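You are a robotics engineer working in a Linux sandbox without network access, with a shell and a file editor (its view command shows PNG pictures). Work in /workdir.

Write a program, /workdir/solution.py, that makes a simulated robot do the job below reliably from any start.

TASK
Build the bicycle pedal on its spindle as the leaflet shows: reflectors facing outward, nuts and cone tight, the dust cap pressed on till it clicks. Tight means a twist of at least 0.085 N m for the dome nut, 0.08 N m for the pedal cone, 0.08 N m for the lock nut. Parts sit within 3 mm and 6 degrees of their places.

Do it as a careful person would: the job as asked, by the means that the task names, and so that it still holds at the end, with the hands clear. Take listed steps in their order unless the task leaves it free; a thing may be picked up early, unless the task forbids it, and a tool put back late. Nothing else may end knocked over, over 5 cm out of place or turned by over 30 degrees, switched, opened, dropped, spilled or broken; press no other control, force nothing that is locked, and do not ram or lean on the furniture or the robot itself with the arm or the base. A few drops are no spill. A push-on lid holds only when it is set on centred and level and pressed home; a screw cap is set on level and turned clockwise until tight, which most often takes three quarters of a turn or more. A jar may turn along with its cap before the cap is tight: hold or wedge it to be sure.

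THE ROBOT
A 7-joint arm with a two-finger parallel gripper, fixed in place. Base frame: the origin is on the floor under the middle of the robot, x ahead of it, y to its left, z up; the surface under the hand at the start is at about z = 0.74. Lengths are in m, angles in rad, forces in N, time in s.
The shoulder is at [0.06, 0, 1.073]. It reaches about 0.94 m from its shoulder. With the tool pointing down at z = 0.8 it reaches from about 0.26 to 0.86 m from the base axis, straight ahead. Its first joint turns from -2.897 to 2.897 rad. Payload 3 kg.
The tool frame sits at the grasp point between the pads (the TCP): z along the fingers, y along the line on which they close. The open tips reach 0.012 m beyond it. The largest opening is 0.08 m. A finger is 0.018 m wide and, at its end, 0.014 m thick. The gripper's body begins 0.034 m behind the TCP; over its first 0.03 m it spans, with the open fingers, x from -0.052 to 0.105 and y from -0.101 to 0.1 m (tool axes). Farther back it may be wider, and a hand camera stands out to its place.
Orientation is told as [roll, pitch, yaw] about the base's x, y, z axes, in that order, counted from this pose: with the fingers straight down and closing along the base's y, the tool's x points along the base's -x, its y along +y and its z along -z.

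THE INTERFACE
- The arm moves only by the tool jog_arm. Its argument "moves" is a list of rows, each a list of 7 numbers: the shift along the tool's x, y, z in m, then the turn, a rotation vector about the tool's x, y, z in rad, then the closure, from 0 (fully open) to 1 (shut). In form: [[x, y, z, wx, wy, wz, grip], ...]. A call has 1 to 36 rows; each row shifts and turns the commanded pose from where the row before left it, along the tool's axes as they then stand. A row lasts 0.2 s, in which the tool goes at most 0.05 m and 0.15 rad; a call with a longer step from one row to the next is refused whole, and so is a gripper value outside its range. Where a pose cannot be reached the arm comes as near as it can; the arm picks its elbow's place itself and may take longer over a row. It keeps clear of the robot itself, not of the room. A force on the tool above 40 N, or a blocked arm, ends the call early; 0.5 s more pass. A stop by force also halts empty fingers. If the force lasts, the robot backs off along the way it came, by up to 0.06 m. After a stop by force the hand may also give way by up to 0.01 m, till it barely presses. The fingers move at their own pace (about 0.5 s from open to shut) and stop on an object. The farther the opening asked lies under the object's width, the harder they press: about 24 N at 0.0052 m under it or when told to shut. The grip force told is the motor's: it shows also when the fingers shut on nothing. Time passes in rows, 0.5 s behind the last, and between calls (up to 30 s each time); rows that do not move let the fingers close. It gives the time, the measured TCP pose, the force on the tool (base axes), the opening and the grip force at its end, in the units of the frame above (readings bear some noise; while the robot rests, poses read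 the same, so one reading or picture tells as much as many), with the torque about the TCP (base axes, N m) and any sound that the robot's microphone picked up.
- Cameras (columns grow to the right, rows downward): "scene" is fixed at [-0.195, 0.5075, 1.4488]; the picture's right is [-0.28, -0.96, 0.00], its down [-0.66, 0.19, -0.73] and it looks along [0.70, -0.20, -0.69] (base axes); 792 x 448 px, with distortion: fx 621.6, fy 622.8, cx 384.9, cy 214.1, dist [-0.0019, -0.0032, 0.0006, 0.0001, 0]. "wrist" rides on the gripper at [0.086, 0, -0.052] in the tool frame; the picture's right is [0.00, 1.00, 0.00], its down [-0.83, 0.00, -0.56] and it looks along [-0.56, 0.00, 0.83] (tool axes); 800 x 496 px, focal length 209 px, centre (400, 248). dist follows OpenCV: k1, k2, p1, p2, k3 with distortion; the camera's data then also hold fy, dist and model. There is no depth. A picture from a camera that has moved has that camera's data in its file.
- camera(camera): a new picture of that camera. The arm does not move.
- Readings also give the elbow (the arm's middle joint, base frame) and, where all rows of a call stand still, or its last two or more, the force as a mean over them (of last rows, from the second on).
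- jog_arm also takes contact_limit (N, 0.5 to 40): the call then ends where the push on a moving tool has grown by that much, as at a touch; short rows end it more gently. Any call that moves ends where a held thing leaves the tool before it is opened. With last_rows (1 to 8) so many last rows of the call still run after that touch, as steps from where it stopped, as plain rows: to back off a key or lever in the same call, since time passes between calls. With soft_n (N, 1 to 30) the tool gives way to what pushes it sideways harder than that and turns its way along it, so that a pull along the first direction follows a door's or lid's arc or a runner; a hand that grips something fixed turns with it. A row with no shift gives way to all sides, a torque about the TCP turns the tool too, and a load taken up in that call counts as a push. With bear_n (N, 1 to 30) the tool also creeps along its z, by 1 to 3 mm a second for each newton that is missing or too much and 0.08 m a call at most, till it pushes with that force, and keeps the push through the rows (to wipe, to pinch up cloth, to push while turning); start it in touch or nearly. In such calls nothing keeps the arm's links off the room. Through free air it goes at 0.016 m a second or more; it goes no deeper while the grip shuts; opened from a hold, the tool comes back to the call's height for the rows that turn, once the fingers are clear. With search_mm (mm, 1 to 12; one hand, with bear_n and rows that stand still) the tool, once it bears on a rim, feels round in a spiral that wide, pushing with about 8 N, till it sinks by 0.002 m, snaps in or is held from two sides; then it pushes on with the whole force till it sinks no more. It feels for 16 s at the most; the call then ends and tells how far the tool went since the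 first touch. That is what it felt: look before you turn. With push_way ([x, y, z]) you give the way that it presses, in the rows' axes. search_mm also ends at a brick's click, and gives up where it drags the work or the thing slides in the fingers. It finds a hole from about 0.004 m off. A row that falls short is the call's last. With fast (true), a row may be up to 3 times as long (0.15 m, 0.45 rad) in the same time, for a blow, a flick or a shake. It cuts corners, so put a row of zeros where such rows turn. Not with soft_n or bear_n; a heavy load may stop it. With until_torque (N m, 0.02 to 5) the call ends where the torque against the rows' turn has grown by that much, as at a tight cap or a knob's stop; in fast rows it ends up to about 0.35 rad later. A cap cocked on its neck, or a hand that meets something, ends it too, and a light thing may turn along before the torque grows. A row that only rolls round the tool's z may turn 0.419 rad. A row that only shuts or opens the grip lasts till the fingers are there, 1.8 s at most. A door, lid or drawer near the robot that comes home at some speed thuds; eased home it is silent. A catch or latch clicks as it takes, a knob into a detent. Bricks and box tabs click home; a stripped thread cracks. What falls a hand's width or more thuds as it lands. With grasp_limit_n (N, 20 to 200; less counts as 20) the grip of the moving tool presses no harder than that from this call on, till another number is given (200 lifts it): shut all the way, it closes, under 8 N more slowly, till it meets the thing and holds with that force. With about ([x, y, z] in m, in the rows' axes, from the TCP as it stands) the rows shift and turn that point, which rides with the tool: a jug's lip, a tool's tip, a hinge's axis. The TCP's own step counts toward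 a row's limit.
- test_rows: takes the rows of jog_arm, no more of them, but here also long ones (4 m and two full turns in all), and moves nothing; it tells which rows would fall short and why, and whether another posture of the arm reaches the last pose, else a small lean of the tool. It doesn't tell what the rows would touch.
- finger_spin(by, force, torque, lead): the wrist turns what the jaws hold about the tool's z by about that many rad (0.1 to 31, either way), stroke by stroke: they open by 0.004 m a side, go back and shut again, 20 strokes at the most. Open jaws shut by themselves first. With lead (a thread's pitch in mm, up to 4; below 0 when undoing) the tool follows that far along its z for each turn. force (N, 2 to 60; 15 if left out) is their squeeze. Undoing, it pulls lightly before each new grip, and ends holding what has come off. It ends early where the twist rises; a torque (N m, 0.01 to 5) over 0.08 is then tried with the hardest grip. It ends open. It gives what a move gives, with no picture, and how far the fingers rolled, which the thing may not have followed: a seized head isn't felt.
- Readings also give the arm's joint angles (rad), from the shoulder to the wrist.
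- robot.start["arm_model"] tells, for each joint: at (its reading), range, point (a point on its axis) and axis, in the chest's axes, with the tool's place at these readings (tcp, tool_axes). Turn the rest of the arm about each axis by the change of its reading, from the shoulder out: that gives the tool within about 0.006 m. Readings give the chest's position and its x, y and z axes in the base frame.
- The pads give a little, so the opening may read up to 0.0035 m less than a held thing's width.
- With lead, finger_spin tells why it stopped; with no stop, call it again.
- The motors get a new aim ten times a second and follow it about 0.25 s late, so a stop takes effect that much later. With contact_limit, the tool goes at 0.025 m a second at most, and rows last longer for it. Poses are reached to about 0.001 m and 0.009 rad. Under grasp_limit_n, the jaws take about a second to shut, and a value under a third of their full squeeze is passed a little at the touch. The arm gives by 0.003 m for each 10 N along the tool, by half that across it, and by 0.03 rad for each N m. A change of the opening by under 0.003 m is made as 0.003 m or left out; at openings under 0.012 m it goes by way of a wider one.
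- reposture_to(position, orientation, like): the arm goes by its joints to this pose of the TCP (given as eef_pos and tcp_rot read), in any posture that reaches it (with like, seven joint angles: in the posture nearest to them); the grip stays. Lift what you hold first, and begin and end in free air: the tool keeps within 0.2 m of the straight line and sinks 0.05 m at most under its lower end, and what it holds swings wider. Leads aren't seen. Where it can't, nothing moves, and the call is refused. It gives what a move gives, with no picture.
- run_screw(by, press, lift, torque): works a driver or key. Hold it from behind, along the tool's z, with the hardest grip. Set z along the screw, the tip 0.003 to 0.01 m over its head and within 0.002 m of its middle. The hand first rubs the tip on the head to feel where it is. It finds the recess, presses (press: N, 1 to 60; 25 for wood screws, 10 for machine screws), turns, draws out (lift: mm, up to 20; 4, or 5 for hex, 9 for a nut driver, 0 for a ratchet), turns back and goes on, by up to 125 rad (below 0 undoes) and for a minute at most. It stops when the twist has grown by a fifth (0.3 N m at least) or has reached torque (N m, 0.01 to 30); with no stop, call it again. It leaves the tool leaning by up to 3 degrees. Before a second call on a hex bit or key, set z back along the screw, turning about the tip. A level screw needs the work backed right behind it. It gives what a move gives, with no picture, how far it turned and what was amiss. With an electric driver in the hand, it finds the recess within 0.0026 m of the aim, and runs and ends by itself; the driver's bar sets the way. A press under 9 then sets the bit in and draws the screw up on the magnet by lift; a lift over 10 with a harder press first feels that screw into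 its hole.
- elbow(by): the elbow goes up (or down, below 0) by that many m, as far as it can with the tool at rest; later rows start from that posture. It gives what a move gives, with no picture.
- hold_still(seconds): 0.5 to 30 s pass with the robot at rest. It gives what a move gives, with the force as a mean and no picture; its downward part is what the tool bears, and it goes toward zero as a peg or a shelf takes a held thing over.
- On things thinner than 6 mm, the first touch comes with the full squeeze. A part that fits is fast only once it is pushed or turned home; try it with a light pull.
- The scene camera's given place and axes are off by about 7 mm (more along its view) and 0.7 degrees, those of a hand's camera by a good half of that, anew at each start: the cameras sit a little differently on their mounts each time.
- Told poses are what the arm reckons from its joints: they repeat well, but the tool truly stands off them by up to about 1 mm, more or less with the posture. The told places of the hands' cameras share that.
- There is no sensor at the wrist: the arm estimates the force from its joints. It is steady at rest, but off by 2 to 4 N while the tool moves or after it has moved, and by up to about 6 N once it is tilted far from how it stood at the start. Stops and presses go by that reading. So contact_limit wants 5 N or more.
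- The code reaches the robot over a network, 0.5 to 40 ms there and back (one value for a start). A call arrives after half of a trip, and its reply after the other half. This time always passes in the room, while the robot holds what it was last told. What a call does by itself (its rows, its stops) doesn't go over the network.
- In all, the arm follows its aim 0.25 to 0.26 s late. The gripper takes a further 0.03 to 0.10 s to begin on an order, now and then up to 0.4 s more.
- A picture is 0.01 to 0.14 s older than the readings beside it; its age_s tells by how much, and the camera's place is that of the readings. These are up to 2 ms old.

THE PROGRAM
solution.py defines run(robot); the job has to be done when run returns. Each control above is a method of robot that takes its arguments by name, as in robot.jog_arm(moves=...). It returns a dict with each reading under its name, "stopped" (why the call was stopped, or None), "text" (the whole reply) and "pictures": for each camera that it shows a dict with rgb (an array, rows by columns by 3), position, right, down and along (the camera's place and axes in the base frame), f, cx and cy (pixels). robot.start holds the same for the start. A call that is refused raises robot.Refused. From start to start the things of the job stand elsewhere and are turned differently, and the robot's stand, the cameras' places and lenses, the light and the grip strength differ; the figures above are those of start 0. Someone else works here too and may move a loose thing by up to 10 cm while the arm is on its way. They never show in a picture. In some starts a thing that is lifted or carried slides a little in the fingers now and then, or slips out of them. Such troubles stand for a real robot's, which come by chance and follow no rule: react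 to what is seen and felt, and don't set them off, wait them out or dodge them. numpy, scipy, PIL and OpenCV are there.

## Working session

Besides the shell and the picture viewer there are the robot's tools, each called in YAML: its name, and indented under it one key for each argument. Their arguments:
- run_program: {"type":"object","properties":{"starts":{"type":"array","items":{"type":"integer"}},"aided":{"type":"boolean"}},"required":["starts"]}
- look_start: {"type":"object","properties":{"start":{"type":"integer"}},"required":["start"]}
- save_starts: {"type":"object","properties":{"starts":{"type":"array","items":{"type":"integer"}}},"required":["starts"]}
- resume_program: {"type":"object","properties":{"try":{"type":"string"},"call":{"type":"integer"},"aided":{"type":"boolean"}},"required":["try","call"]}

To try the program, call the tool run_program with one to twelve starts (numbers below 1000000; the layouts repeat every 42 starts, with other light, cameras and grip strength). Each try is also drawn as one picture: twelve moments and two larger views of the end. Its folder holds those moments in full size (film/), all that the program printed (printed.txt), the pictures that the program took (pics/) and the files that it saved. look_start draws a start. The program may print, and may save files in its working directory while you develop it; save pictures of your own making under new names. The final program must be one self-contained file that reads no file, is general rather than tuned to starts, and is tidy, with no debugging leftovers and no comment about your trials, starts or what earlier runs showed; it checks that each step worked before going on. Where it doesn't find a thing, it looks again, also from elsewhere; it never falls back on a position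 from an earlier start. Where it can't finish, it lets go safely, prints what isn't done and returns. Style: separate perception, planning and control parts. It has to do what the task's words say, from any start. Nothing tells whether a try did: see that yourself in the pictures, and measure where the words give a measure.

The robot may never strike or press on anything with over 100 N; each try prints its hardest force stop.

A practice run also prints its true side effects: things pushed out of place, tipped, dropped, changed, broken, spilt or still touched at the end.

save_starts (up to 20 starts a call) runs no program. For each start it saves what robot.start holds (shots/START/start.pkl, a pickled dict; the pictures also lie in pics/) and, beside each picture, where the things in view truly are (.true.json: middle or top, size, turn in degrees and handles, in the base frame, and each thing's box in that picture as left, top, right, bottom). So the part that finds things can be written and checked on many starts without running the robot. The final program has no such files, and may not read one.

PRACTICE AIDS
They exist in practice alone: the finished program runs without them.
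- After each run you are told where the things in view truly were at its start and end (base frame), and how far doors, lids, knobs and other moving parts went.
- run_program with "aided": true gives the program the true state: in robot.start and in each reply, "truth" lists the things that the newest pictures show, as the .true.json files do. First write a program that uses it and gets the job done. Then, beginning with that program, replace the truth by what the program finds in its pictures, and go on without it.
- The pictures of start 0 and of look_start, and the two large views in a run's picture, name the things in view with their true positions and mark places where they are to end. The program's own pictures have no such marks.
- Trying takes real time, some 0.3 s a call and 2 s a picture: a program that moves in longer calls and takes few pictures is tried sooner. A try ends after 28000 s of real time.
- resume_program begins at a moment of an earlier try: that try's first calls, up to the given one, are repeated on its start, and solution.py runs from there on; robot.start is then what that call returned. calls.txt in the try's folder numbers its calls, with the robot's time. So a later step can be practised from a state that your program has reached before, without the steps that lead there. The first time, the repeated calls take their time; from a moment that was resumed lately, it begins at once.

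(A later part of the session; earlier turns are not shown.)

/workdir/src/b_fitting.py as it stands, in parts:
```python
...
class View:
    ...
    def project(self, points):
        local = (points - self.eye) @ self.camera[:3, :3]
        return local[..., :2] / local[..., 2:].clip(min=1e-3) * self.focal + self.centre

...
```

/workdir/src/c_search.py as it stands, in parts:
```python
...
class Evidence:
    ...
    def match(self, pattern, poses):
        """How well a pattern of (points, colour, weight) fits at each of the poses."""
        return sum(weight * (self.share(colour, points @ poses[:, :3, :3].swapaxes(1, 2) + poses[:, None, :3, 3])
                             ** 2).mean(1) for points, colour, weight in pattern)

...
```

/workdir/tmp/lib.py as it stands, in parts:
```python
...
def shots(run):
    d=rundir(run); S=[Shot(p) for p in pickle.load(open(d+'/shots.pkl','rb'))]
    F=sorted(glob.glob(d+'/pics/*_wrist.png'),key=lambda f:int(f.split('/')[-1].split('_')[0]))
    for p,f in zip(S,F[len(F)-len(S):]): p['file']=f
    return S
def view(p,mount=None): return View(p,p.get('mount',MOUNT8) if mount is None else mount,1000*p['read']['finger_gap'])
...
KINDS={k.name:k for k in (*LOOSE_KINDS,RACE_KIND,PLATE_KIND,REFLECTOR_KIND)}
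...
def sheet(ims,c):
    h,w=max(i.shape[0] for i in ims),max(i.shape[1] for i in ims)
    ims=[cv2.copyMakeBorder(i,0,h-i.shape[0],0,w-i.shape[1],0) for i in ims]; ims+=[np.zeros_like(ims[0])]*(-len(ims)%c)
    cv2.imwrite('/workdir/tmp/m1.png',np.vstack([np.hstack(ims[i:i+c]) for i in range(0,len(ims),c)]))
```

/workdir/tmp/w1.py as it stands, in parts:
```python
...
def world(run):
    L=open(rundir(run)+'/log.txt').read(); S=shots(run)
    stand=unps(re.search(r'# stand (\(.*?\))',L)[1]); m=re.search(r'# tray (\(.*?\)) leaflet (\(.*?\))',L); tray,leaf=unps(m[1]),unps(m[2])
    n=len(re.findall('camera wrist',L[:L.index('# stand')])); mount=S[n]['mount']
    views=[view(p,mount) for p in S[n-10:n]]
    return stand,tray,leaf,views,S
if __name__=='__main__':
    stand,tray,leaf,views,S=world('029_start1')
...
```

View /workdir/tmp/m1.png

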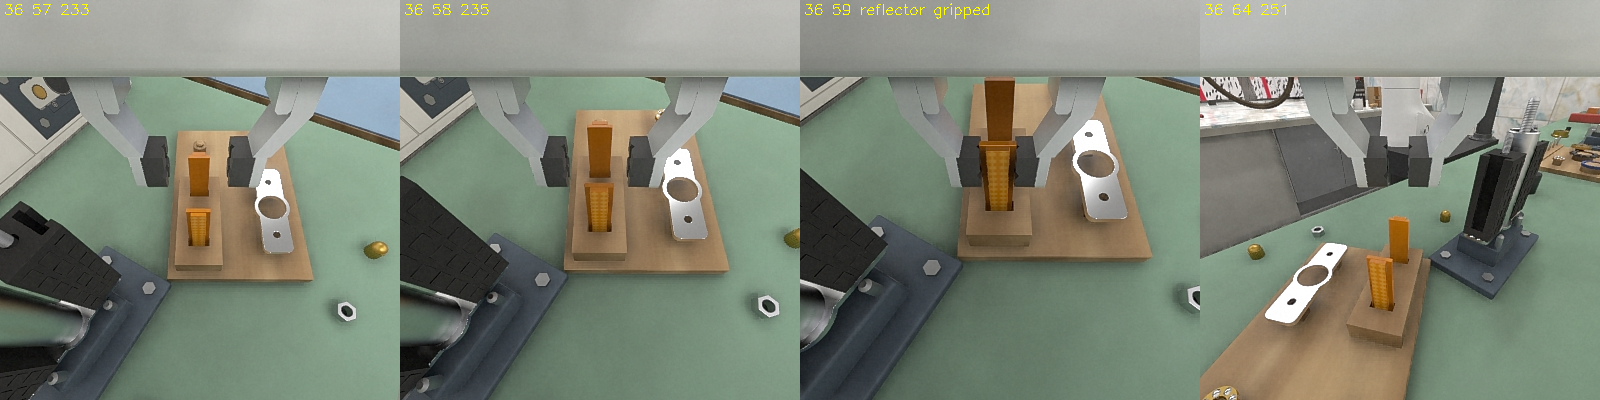

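```bash
cd /workdir; cat > tmp/drops.py <<'E'
exec(open('/workdir/tmp/w1.py').read().split("if __name__")[0])
def drops(kinds=None):
    out=[]
    for d in sorted(glob.glob('/workdir/runs/030_*')):
        run=d.split('/')[-1]
        for l in open(d+'/log.txt'):
            m=re.match(r'# DROP (.*?) shots (\d+) (\d+) from (\[.*?\]) (.*)',l)
            if m and (not kinds or m[1] in kinds):
                t=eval(m[5])
                if t['centre'][2]>.7: out.append((run,KINDS[m[1]],int(m[2]),int(m[3]),t))
    return out
def crop(v,c,r,size=200):
    px=v.project(c[None])[0]; h=max(8,int(r*v.focal[0]/((c-v.eye)@v.camera[:3,2])))
    im=cv2.getRectSubPix(v.image[...,::-1].copy(),(2*h,2*h),tuple(map(float,px)))
    return cv2.rotate(cv2.resize((255*(im/255)**.7).astype(np.uint8),(size,size),interpolation=cv2.INTER_CUBIC),cv2.ROTATE_180)
if __name__=='__main__':
    ims=[]
    for run,k,a,b,t in drops(sys.argv[1].split(',')):
        S=shots(run)
        for i in range(a+1,a+4):
            im=crop(view(S[min(i,b)]),1000*np.array(t['centre']),k.shape.radius*1.25+4,int(sys.argv[2])); cv2.putText(im,'%s/%d t%d'%(run[9:],i,t['tilt']),(2,12),0,.4,(0,255,255),1); ims.append(im)
    sheet(ims,int(sys.argv[3]))
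E
python3 tmp/drops.py tread 170 9; cp tmp/m1.png tmp/m2.png; python3 tmp/drops.py "cone,dome nut,dust cap" 120 12
```

```text
(no output)
```

View /workdir/tmp/m2.png

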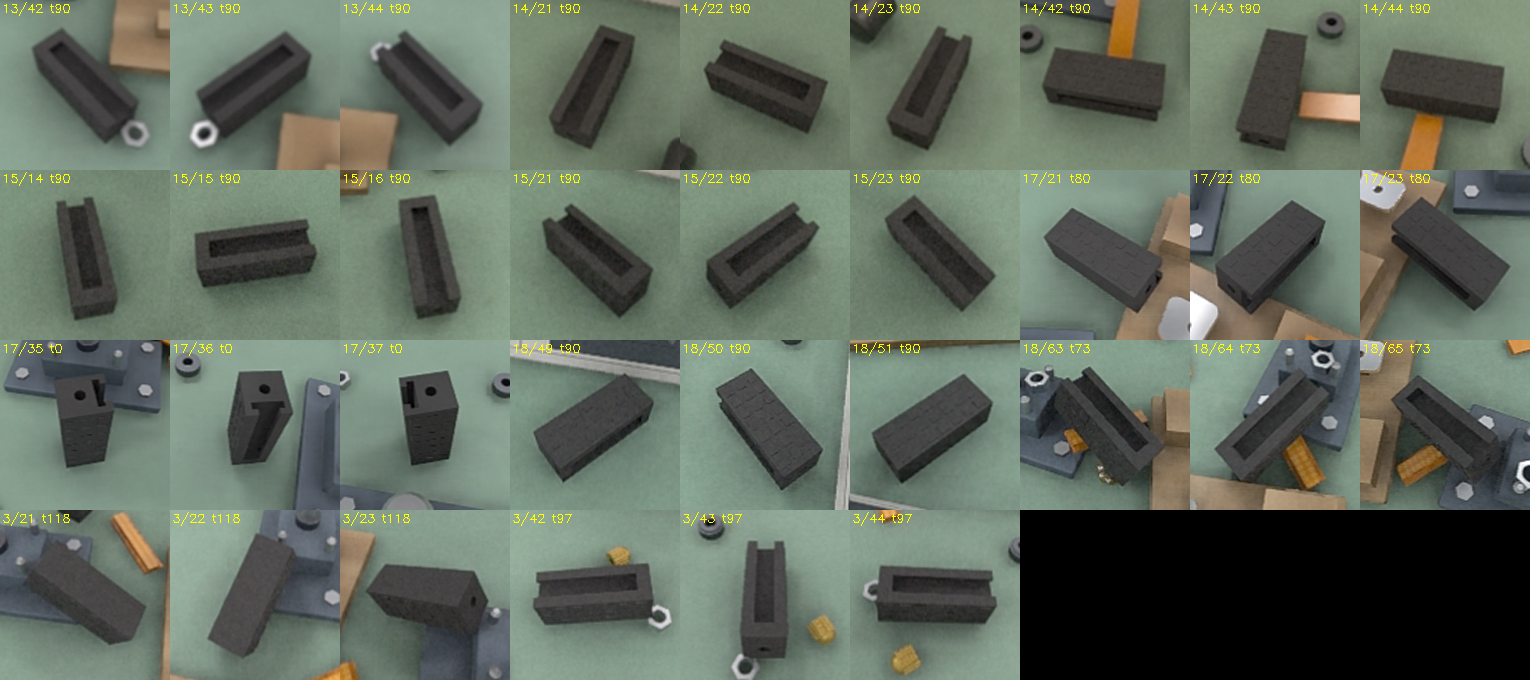

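View /workdir/tmp/m1.png

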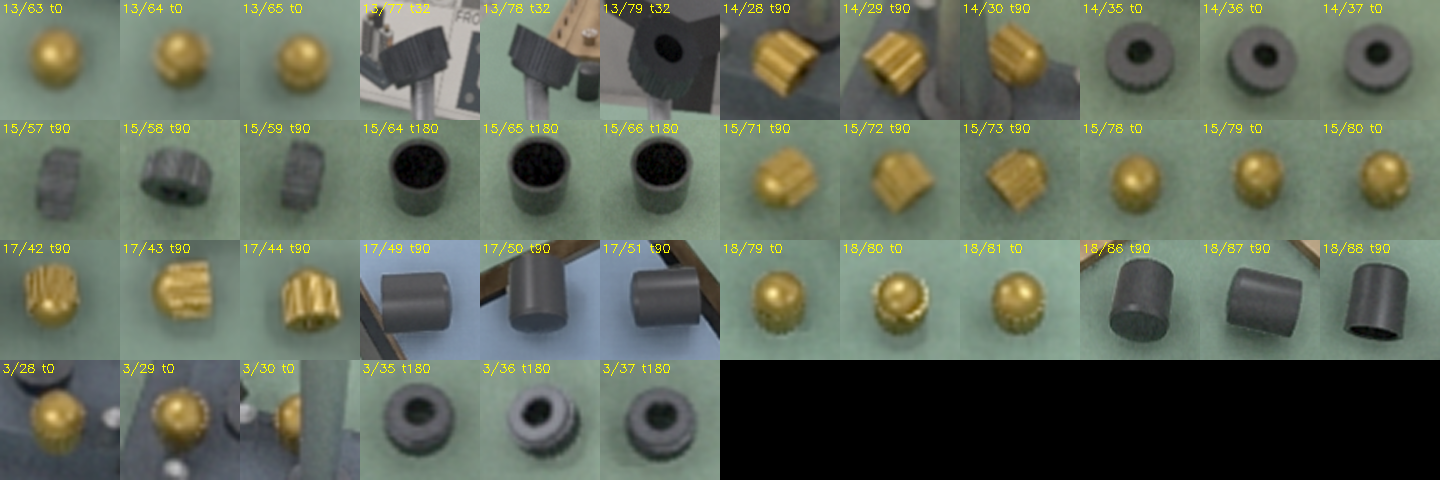

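```bash
cd /workdir && wc -l src/*.py && ls runs | tail -15
```

```text
  321 src/a_geometry.py
   74 src/a_kit.py
  179 src/b_fitting.py
  326 src/c_search.py
  273 src/d_planning.py
  170 src/e_arm.py
  289 src/f_workshop.py
  304 src/g_job.py
 1936 total
030_start14
030_start15
030_start17
030_start18
030_start3
031_start10
031_start11
031_start16
031_start2
031_start23
031_start27
031_start36
031_start37
031_start5
031_start8
```

```bash
cd /workdir && cat src/a_geometry.py src/a_kit.py
```

```text
"""Builds the rubber-block bicycle pedal on its spindle.

Lengths are in mm, angles in rad, and poses are 4x4 matrices in the base frame.
"""
from contextlib import suppress
from dataclasses import dataclass
from functools import cached_property, lru_cache, partial
from heapq import heapify, heappop, heappush
from itertools import islice, product

import cv2
import numpy as np
from numpy import pi
from numpy.linalg import inv, norm
from scipy.ndimage import gaussian_filter1d
from scipy.spatial.transform import Rotation


# ======================================================================================
# Geometry
# ======================================================================================

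def shift(x=0.0, y=0.0, z=0.0):
    pose = np.eye(4)
    pose[:3, 3] = x, y, z
    return pose


def turn(x=0.0, y=0.0, z=0.0):
    pose = np.eye(4)
    pose[:3, :3] = Rotation.from_rotvec([x, y, z]).as_matrix()
    return pose


def make_pose(axes, place):
    pose = shift(*place)
    pose[:3, :3] = Rotation.from_matrix(axes).as_matrix()
    return pose


def upright(x, y, z, yaw=0.0):
    return shift(x, y, z) @ turn(z=yaw)


def carry(pose, points):
    return np.asarray(points) @ pose[:3, :3].T + pose[:3, 3]


def rotvec(pose):
    return Rotation.from_matrix(pose[:3, :3]).as_rotvec()


def yaw_of(pose):
    return np.arctan2(pose[1, 0], pose[0, 0])


def tilt_of(pose):
    return np.arccos(np.clip(pose[2, 2], -1, 1))


def wrap(angle, period=2 * pi):
    return (angle + period / 2) % period - period / 2


def polygon(radius, sides, x=0.0, y=0.0, phase=0.0):
    angles = phase + np.arange(sides) * 2 * pi / sides
    return np.c_[x + radius * np.cos(angles), y + radius * np.sin(angles)]


def rectangle(x0, x1, y0, y1):
    return np.array([[x0, y0], [x1, y0], [x1, y1], [x0, y1]], float)


class Shape:
    """A rigid model: sampled sharp edges, upright round rods, and convex solids that hide them."""

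    def __init__(self):
        self.points, self.tangents, self.rods, self.solids, self.corners = [], [], [], [], []

    def line(self, start, end, count):
        start, end = np.array(start, float), np.array(end, float)
        self.points += [start + t * (end - start) for t in (np.arange(count) + 1) / (count + 1)]
        self.tangents += [(end - start) / norm(end - start)] * count
        return self

    def arc(self, radius, z, angles, x=0.0, y=0.0):
        self.points += [[x + radius * np.cos(a), y + radius * np.sin(a), z] for a in angles]
        self.tangents += [[-np.sin(a), np.cos(a), 0] for a in angles]
        return self

    def ring(self, radius, z, count, x=0.0, y=0.0):
        return self.arc(radius, z, np.arange(count) * 2 * pi / count, x, y)

    def outline(self, corners, z, spacing):
        for a, b in zip(corners, np.roll(corners, -1, 0)):
            self.line([*a, z], [*b, z], max(2, round(norm(b - a) / spacing)))
        return self

    def solid(self, corners, z0, z1, pose=np.eye(4)):
        sides = np.roll(corners, -1, 0) - corners
        normals = np.c_[sides[:, 1], -sides[:, 0]] / norm(sides, axis=1)[:, None]
        limits = np.r_[(normals * corners).sum(1), z1, -z0]
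        normals = np.r_[np.c_[normals, np.zeros(len(normals))], [[0, 0, 1], [0, 0, -1]]] @ pose[:3, :3].T
        self.solids.append((normals, limits + normals @ pose[:3, 3]))
        self.corners.append(carry(pose, [[*corner, z] for z in (z0, z1) for corner in corners]))
        return self

    def uprights(self, corners, z0, z1, count):
        for corner in corners:
            self.line([*corner, z0], [*corner, z1], count)
        return self

    def rod(self, radius, z0, z1, count, x=0.0, y=0.0):
        self.rods.append((x, y, radius, np.linspace(z0, z1, count + 2)[1:-1]))
        return self.solid(polygon(radius, 16, x, y), z0, z1)

    @cached_property
    def wireframes(self):
        """For each solid, points all along its edges."""
        frames = []
        for corners in self.corners:
            low, high = np.split(corners, 2)
            ends = zip(np.r_[low, high, low], np.r_[np.roll(low, 1, 0), np.roll(high, 1, 0), high])
            frames.append(np.concatenate([np.linspace(a, b, 2 + int(norm(b - a) / 10)) for a, b in ends]))
        return frames

    @cached_property
    def skeleton(self):
        points = np.concatenate(self.wireframes)
        return points[np.unique(np.round(points / 3), axis=0, return_index=True)[1]]

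    @cached_property
    def middle(self):
        return (self.skeleton.min(0) + self.skeleton.max(0)) / 2

    @cached_property
    def radius(self):
        return norm(self.skeleton - self.middle, axis=1).max()

    def edges(self, eye):
        """Points and tangents of all edges, with the rods' outlines as seen from eye."""
        points, tangents = [np.reshape(self.points, (-1, 3))], [np.reshape(self.tangents, (-1, 3))]
        for x, y, radius, heights in self.rods:
            way = eye[:2] - [x, y]
            half = np.arccos(min(1, radius / norm(way)))
            for angle in np.arctan2(way[1], way[0]) + np.array([-half, half]):
                foot = [x + radius * np.cos(angle), y + radius * np.sin(angle), 0]
                points.append(foot + np.outer(heights, [0, 0, 1]))
                tangents.append(np.tile([0, 0, 1.0], (len(heights), 1)))
        return np.concatenate(points), np.concatenate(tangents)

    def hides(self, points, eye, grow=-0.25):
        hidden = np.zeros(len(points), bool)
        for normals, limits in self.solids:
            outside, rate = points @ normals.T - limits - grow, (eye - points) @ normals.T
            crossing = -outside / np.where(rate == 0, 1e-12, rate)
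            enter = np.where(rate < 0, crossing, 0).max(1).clip(min=0)
            leave = np.where(rate >= 0, crossing, 1).min(1).clip(max=1)
            hidden |= enter < leave
        return hidden

    def distance(self, points):
        """A lower bound of each point's distance from the solids, below zero inside them."""
        return np.min([(points @ normals.T - limits).max(-1) for normals, limits in self.solids], axis=0)


# ---- The kit. Each part has its origin at the foot of its bore, and z up. ----

TABLE_Z = 740.0
SPINDLE_TIP = 143.0
ROD_X, ROD_TIP = 28.0, 83.0
SIDES = (-1, 1)
STAND_BASE, TRAY_BOARD = rectangle(-62, 62, -36, 36), rectangle(-62, 122, -32, 91.3)


def stand_shape():
    shape = Shape()
    base, block = STAND_BASE, rectangle(-31.4, 31.4, -20.5, 20.5)
    shape.outline(base, 0.5, 6).outline(base, 7.3, 6).solid(base, 0, 7.3)
    shape.outline(block, 28.6, 8).solid(block, 7, 28.6)
    for a in SIDES:
        for b in SIDES:
            shape.outline(polygon(5.2, 6, 49 * a, 23 * b, pi / 6), 11.6, 1.7)
            shape.rod(2.9, 29, 40, 3, 24 * a, 15.85 * b).ring(1.45, 41.4, 8, 24 * a, 15.85 * b)
    shape.rod(8.8, 29, 36.7, 2).ring(8.8, 36.7, 16)
    shape.rod(4.5, 37, 119.1, 24).ring(4.5, 119.1, 20)
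    return shape.rod(3.95, 119, 141.2, 14).ring(3.95, 141.2, 20).ring(3.0, SPINDLE_TIP, 24)


def add_plate(shape, z):
    for a in SIDES:
        shape.line([44 * a, -8, z], [44 * a, 8, z], 8).arc(15.5, z, a * np.linspace(1.02, 2.12, 8))
        for b in SIDES:
            shape.line([10 * a, 12.05 * b, z], [40 * a, 12.05 * b, z], 12)
            shape.arc(5, z, np.arctan2(b, a) + np.array([-0.45, 0, 0.45]), 39 * a, 7.05 * b)
    return shape.solid(rectangle(-44, 44, -12, 12), 0, z).solid(polygon(15.5, 16), 0, z)


def plate_shape():
    shape = add_plate(Shape(), 4).ring(12.45, 4, 36)
    return shape.ring(2.95, 4, 14, ROD_X).ring(2.95, 4, 14, -ROD_X)


def frame_shape():
    shape = add_plate(Shape(), 2.8)
    shape.rod(12, 3, 79.3, 14).ring(11.95, 82.3, 36).ring(10, 83.3, 32).ring(5.1, 79.3, 20)
    for side in SIDES:
        x = ROD_X * side
        shape.rod(2.5, 3, 72.5, 10, x).ring(2.5, 72.5, 12, x).rod(2.5, 72.5, 80.5, 5, x).ring(1.6, ROD_TIP, 12, x)
    return shape


def tread_shape():
    slot = np.array([[15, 5.5], [11.7, 5.5], [11.7, 8.5], [7.7, 8.5]])
    block = rectangle(-12, 15, -11.95, 11.95)
    top = np.r_[block[:2], slot * [1, -1], slot[::-1], block[2:]]
    shape = Shape().outline(top, 68, 1.8).ring(3.1, 68, 20).outline(block, 0, 3)
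    return shape.uprights(block, 0, 68, 14).solid(block, 0, 68)


def reflector_shape():
    back, lens = rectangle(-1.4, 1.4, -7.9, 7.9), rectangle(1.4, 4.8, -5, 5)
    shape = Shape().outline(back, 59, 1.2).outline(lens, 58.7, 1.2).outline(back, 0, 1.2).outline(lens, 0, 1.2)
    shape.uprights(back, 0, 59, 14).uprights(lens[1:3], 0, 58.7, 14)
    return shape.solid(back, 0, 59).solid(lens, 0, 58.7)


def race_shape():
    return Shape().ring(9.3, 4.1, 40).ring(4.85, 4.1, 28).ring(9.3, 0.9, 24).solid(polygon(9.3, 16), 0.9, 4.1)


def dome_shape():
    shape = Shape().ring(6.9, 0, 28).rod(7, 0, 10, 8)
    return shape.ring(6.6, 10.2, 28).solid(polygon(4.5, 8), 10, 14)


def cone_shape():
    return Shape().ring(9.9, 10, 36).ring(4.2, 10, 28).ring(9.9, 1.5, 28).rod(10, 1.5, 10, 5)


def lock_nut_shape():
    corners = polygon(8, 6)
    shape = Shape().outline(corners, 8, 1.3).ring(4.45, 8, 28).outline(corners, 0, 3)
    return shape.uprights(corners, 0, 8, 2).solid(corners, 0, 8)


def cap_shape():
    return Shape().ring(14.9, 0, 36).ring(14.9, 31.4, 36).rod(14.9, 0, 31.4, 14)


def tray_shape():
    """The origin lies under the end plate's middle."""
    board, block = TRAY_BOARD, rectangle(-55, 35, 45.7, 83.2)
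    shape = Shape().outline(board, 9.5, 6).outline(board, 0, 6).solid(board, 0, 9.5)
    return shape.outline(block, 25.7, 6).solid(block, 9.5, 25.7)


def leaflet_shape():
    """A sheet that leans on a prop. The origin is the middle of its front foot, and y points to its back."""
    shape = Shape().solid(np.array([[0, 0], [193, 0], [165, 265]]), -210, 210, turn(z=pi / 2) @ turn(x=pi / 2))
    corners = np.array([[-210, 0, 0], [210, 0, 0], [210, 165, 265], [-210, 165, 265]])
    for a, b in zip(corners, np.roll(corners, 1, 0)):
        shape.line(a, b, 30)
    return shape


TRAY, LEAFLET = tray_shape(), leaflet_shape()
WHOLE_PEDAL = Shape().solid(rectangle(-44, 44, -12, 12), 38, 129).solid(polygon(15.5, 16), 38, 149)
STAND, PLATE, FRAME, TREAD, REFLECTOR = stand_shape(), plate_shape(), frame_shape(), tread_shape(), reflector_shape()
RACE, DOME, CONE, LOCK_NUT, CAP = race_shape(), dome_shape(), cone_shape(), lock_nut_shape(), cap_shape()

# ---- The hand, in the tool frame. ----

TIP = 12.0
PAD = np.array([[x, 0, z] for x in np.linspace(-9, 9, 10) for z in np.linspace(-6, TIP, 10)])
OPEN = 80.0
CAMERA_MOUNT = make_pose(np.array([[0, 1, 0], [-0.8275, 0, -0.5615], [-0.5615, 0, 0.8275]]).T, (86, 0, -52))
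POINTING_DOWN = turn(y=pi)
SHOULDER = np.array([60.0, 0.0, 1073.0])
TWIST_MIDDLE, TWIST_SPAN = pi / 4, 2.86


def tool_pose(place, heading, lean=0.0):
    """The hand camera looks along heading, and lean swings the fingertips that way."""
    return upright(*place, heading) @ turn(y=-lean) @ POINTING_DOWN


def lean_of(up):
    """The lean at which a direction, given in the tool frame, points upward."""
    return np.arctan2(-up[0], -up[2])


def heading_of(tool):
    return np.arctan2(-tool[0, 1], tool[1, 1])


def bearing_of(place):
    return np.arctan2(place[1] - SHOULDER[1], place[0] - SHOULDER[0])


def twist_of(tool):
    """The heading counted from the arm's own direction, within the wrist's range."""
    return wrap(heading_of(tool) - bearing_of(tool[:3, 3]) - TWIST_MIDDLE) + TWIST_MIDDLE


def swivel_between(start, goal):
    """The turn about the vertical from one tool pose to another, the way round that the wrist can go."""
    return twist_of(goal) - twist_of(start) + wrap(bearing_of(goal[:3, 3]) - bearing_of(start[:3, 3]))


@lru_cache
def hand_shape(gap):
    shape = Shape().solid(rectangle(-24, 24, -101, 101), -100, -34).solid(rectangle(-52, -28, -21, 21), -92, -53)
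    for side in SIDES:
        for inner, outer, z0, z1 in ((0, 13.5, -6, TIP), (7, 20, -16, -6), (10, 26, -34, -16)):
            y0, y1 = sorted((side * (gap / 2 + inner), side * (gap / 2 + outer)))
            shape.solid(rectangle(-9, 9, y0, y1), z0, z1)
    return shape


CAMERA_HOUSING = Shape().solid(rectangle(78, 112, -16, 16), -78, -40).solid(rectangle(30, 90, -6, 6), -115, -62)


def resting(shape, *turns):
    """The poses of a shape that is turned in each of these ways and set on the ground."""
    poses = []
    for pose in turns:
        points = carry(pose, shape.skeleton)
        poses.append(shift(*-carry(pose, [0, 0, shape.middle[2]])[:2], -points[:, 2].min()) @ pose)
    return (np.eye(4), *poses)


def lying(*spins, tip=pi / 2):
    return [turn(y=tip) @ turn(z=spin) for spin in spins]


UPSIDE_DOWN = turn(y=pi)
ALL_ROUND, QUARTERS = tuple(np.arange(24) * pi / 12), tuple(np.arange(4) * pi / 2)


@dataclass(frozen=True, eq=False)
class Kind:
    """A kind of part, and how the hand holds it. Headings are the hand's, counted from the part's x."""
    name: str
    shape: Shape
    colour: str
    period: float               # turn about its bore after which it looks the same; 0 if it is round
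    bore: float                 # radius of the hole or hollow in its top
    width: float                # between the jaws
    grip_height: float          # of the TCP over its foot, when it is fitted
    headings: tuple             # with which it can be fitted
    rests: tuple                # ways in which it can rest on the table, upright first
    slant: float = 0.0          # how far the hand may lean when it is fitted
    steadiness: float = 0.03    # tilt from which it rights itself when it is let go
    spare_grips: tuple = ()     # headings and widths with which it can be moved, but not fitted

    @property
    def grips(self):
        return [(heading, self.width) for heading in self.headings] + list(self.spare_grips)

    @property
    def tall(self):
        return self.grip_height > 40


RACE_KIND = Kind("ball race", RACE, "pale brass", 0, 5, 18.6, 12.3, ALL_ROUND, resting(RACE), slant=0.15)
FRAME_KIND = Kind("frame", FRAME, "steel", pi, 10, 24, 80, tuple(np.radians([-15, 15, 165, 195])),
                  resting(FRAME, *lying(pi / 2 - 0.09, pi / 2 + 0.09, tip=1.614), UPSIDE_DOWN), steadiness=0.08,
                  spare_grips=(*((heading + pi / 4, 24) for heading in QUARTERS), (pi / 2, 61), (-pi / 2, 61)))
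TREAD_KIND = Kind("tread", TREAD, "black", 2 * pi, 0, 24, 70, (pi, 0), resting(TREAD, *lying(*QUARTERS), UPSIDE_DOWN),
                  steadiness=0.08, spare_grips=tuple((a, 24 * abs(np.cos(a)) + 27 * abs(np.sin(a))) for a in ALL_ROUND))
REFLECTOR_KIND = Kind("reflector", REFLECTOR, "orange", 2 * pi, 0, 15.8, 59, (pi, 0),
                      resting(REFLECTOR, *lying(0, pi, pi / 2)), slant=0.1)
PLATE_KIND = Kind("end plate", PLATE, "steel", pi, 13, 31, 8, (0, pi), resting(PLATE), slant=0.1)
DOME_KIND = Kind("dome nut", DOME, "brass", 0, 0, 14, 12.8, ALL_ROUND, resting(DOME, *lying(0)), steadiness=0.35)
CONE_KIND = Kind("cone", CONE, "dark steel", 0, 0, 20, 12.8, ALL_ROUND, resting(CONE, *lying(0), UPSIDE_DOWN),
                 steadiness=0.4)
LOCK_NUT_KIND = Kind("lock nut", LOCK_NUT, "steel", pi / 3, 4.8, 14, 12.8, ALL_ROUND[::4],
                     resting(LOCK_NUT, *lying(pi / 6)), steadiness=0.5, spare_grips=tuple((a, 16) for a in ALL_ROUND))
CAP_KIND = Kind("dust cap", CAP, "black", 0, 0, 30, 32, ALL_ROUND, resting(CAP, *lying(0), UPSIDE_DOWN),
                steadiness=0.3)

LOOSE_KINDS = (FRAME_KIND, TREAD_KIND, TREAD_KIND, CAP_KIND, CONE_KIND, DOME_KIND, DOME_KIND, LOCK_NUT_KIND)
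TRAY_PLACES = ((RACE_KIND, upright(91.5, 1.5, 20)), (RACE_KIND, upright(84.5, 64.5, 20)),
               (REFLECTOR_KIND, upright(13, 64.5, 10)), (REFLECTOR_KIND, upright(-33, 64.5, 10, pi)),
               (PLATE_KIND, upright(0, 0, 22)))


@dataclass(eq=False)
class Part:
    kind: Kind
    pose: np.ndarray            # as last known
    place: np.ndarray = None    # in the tray's frame, as long as it is there
    lost: bool = False
    fitted: bool = False
```

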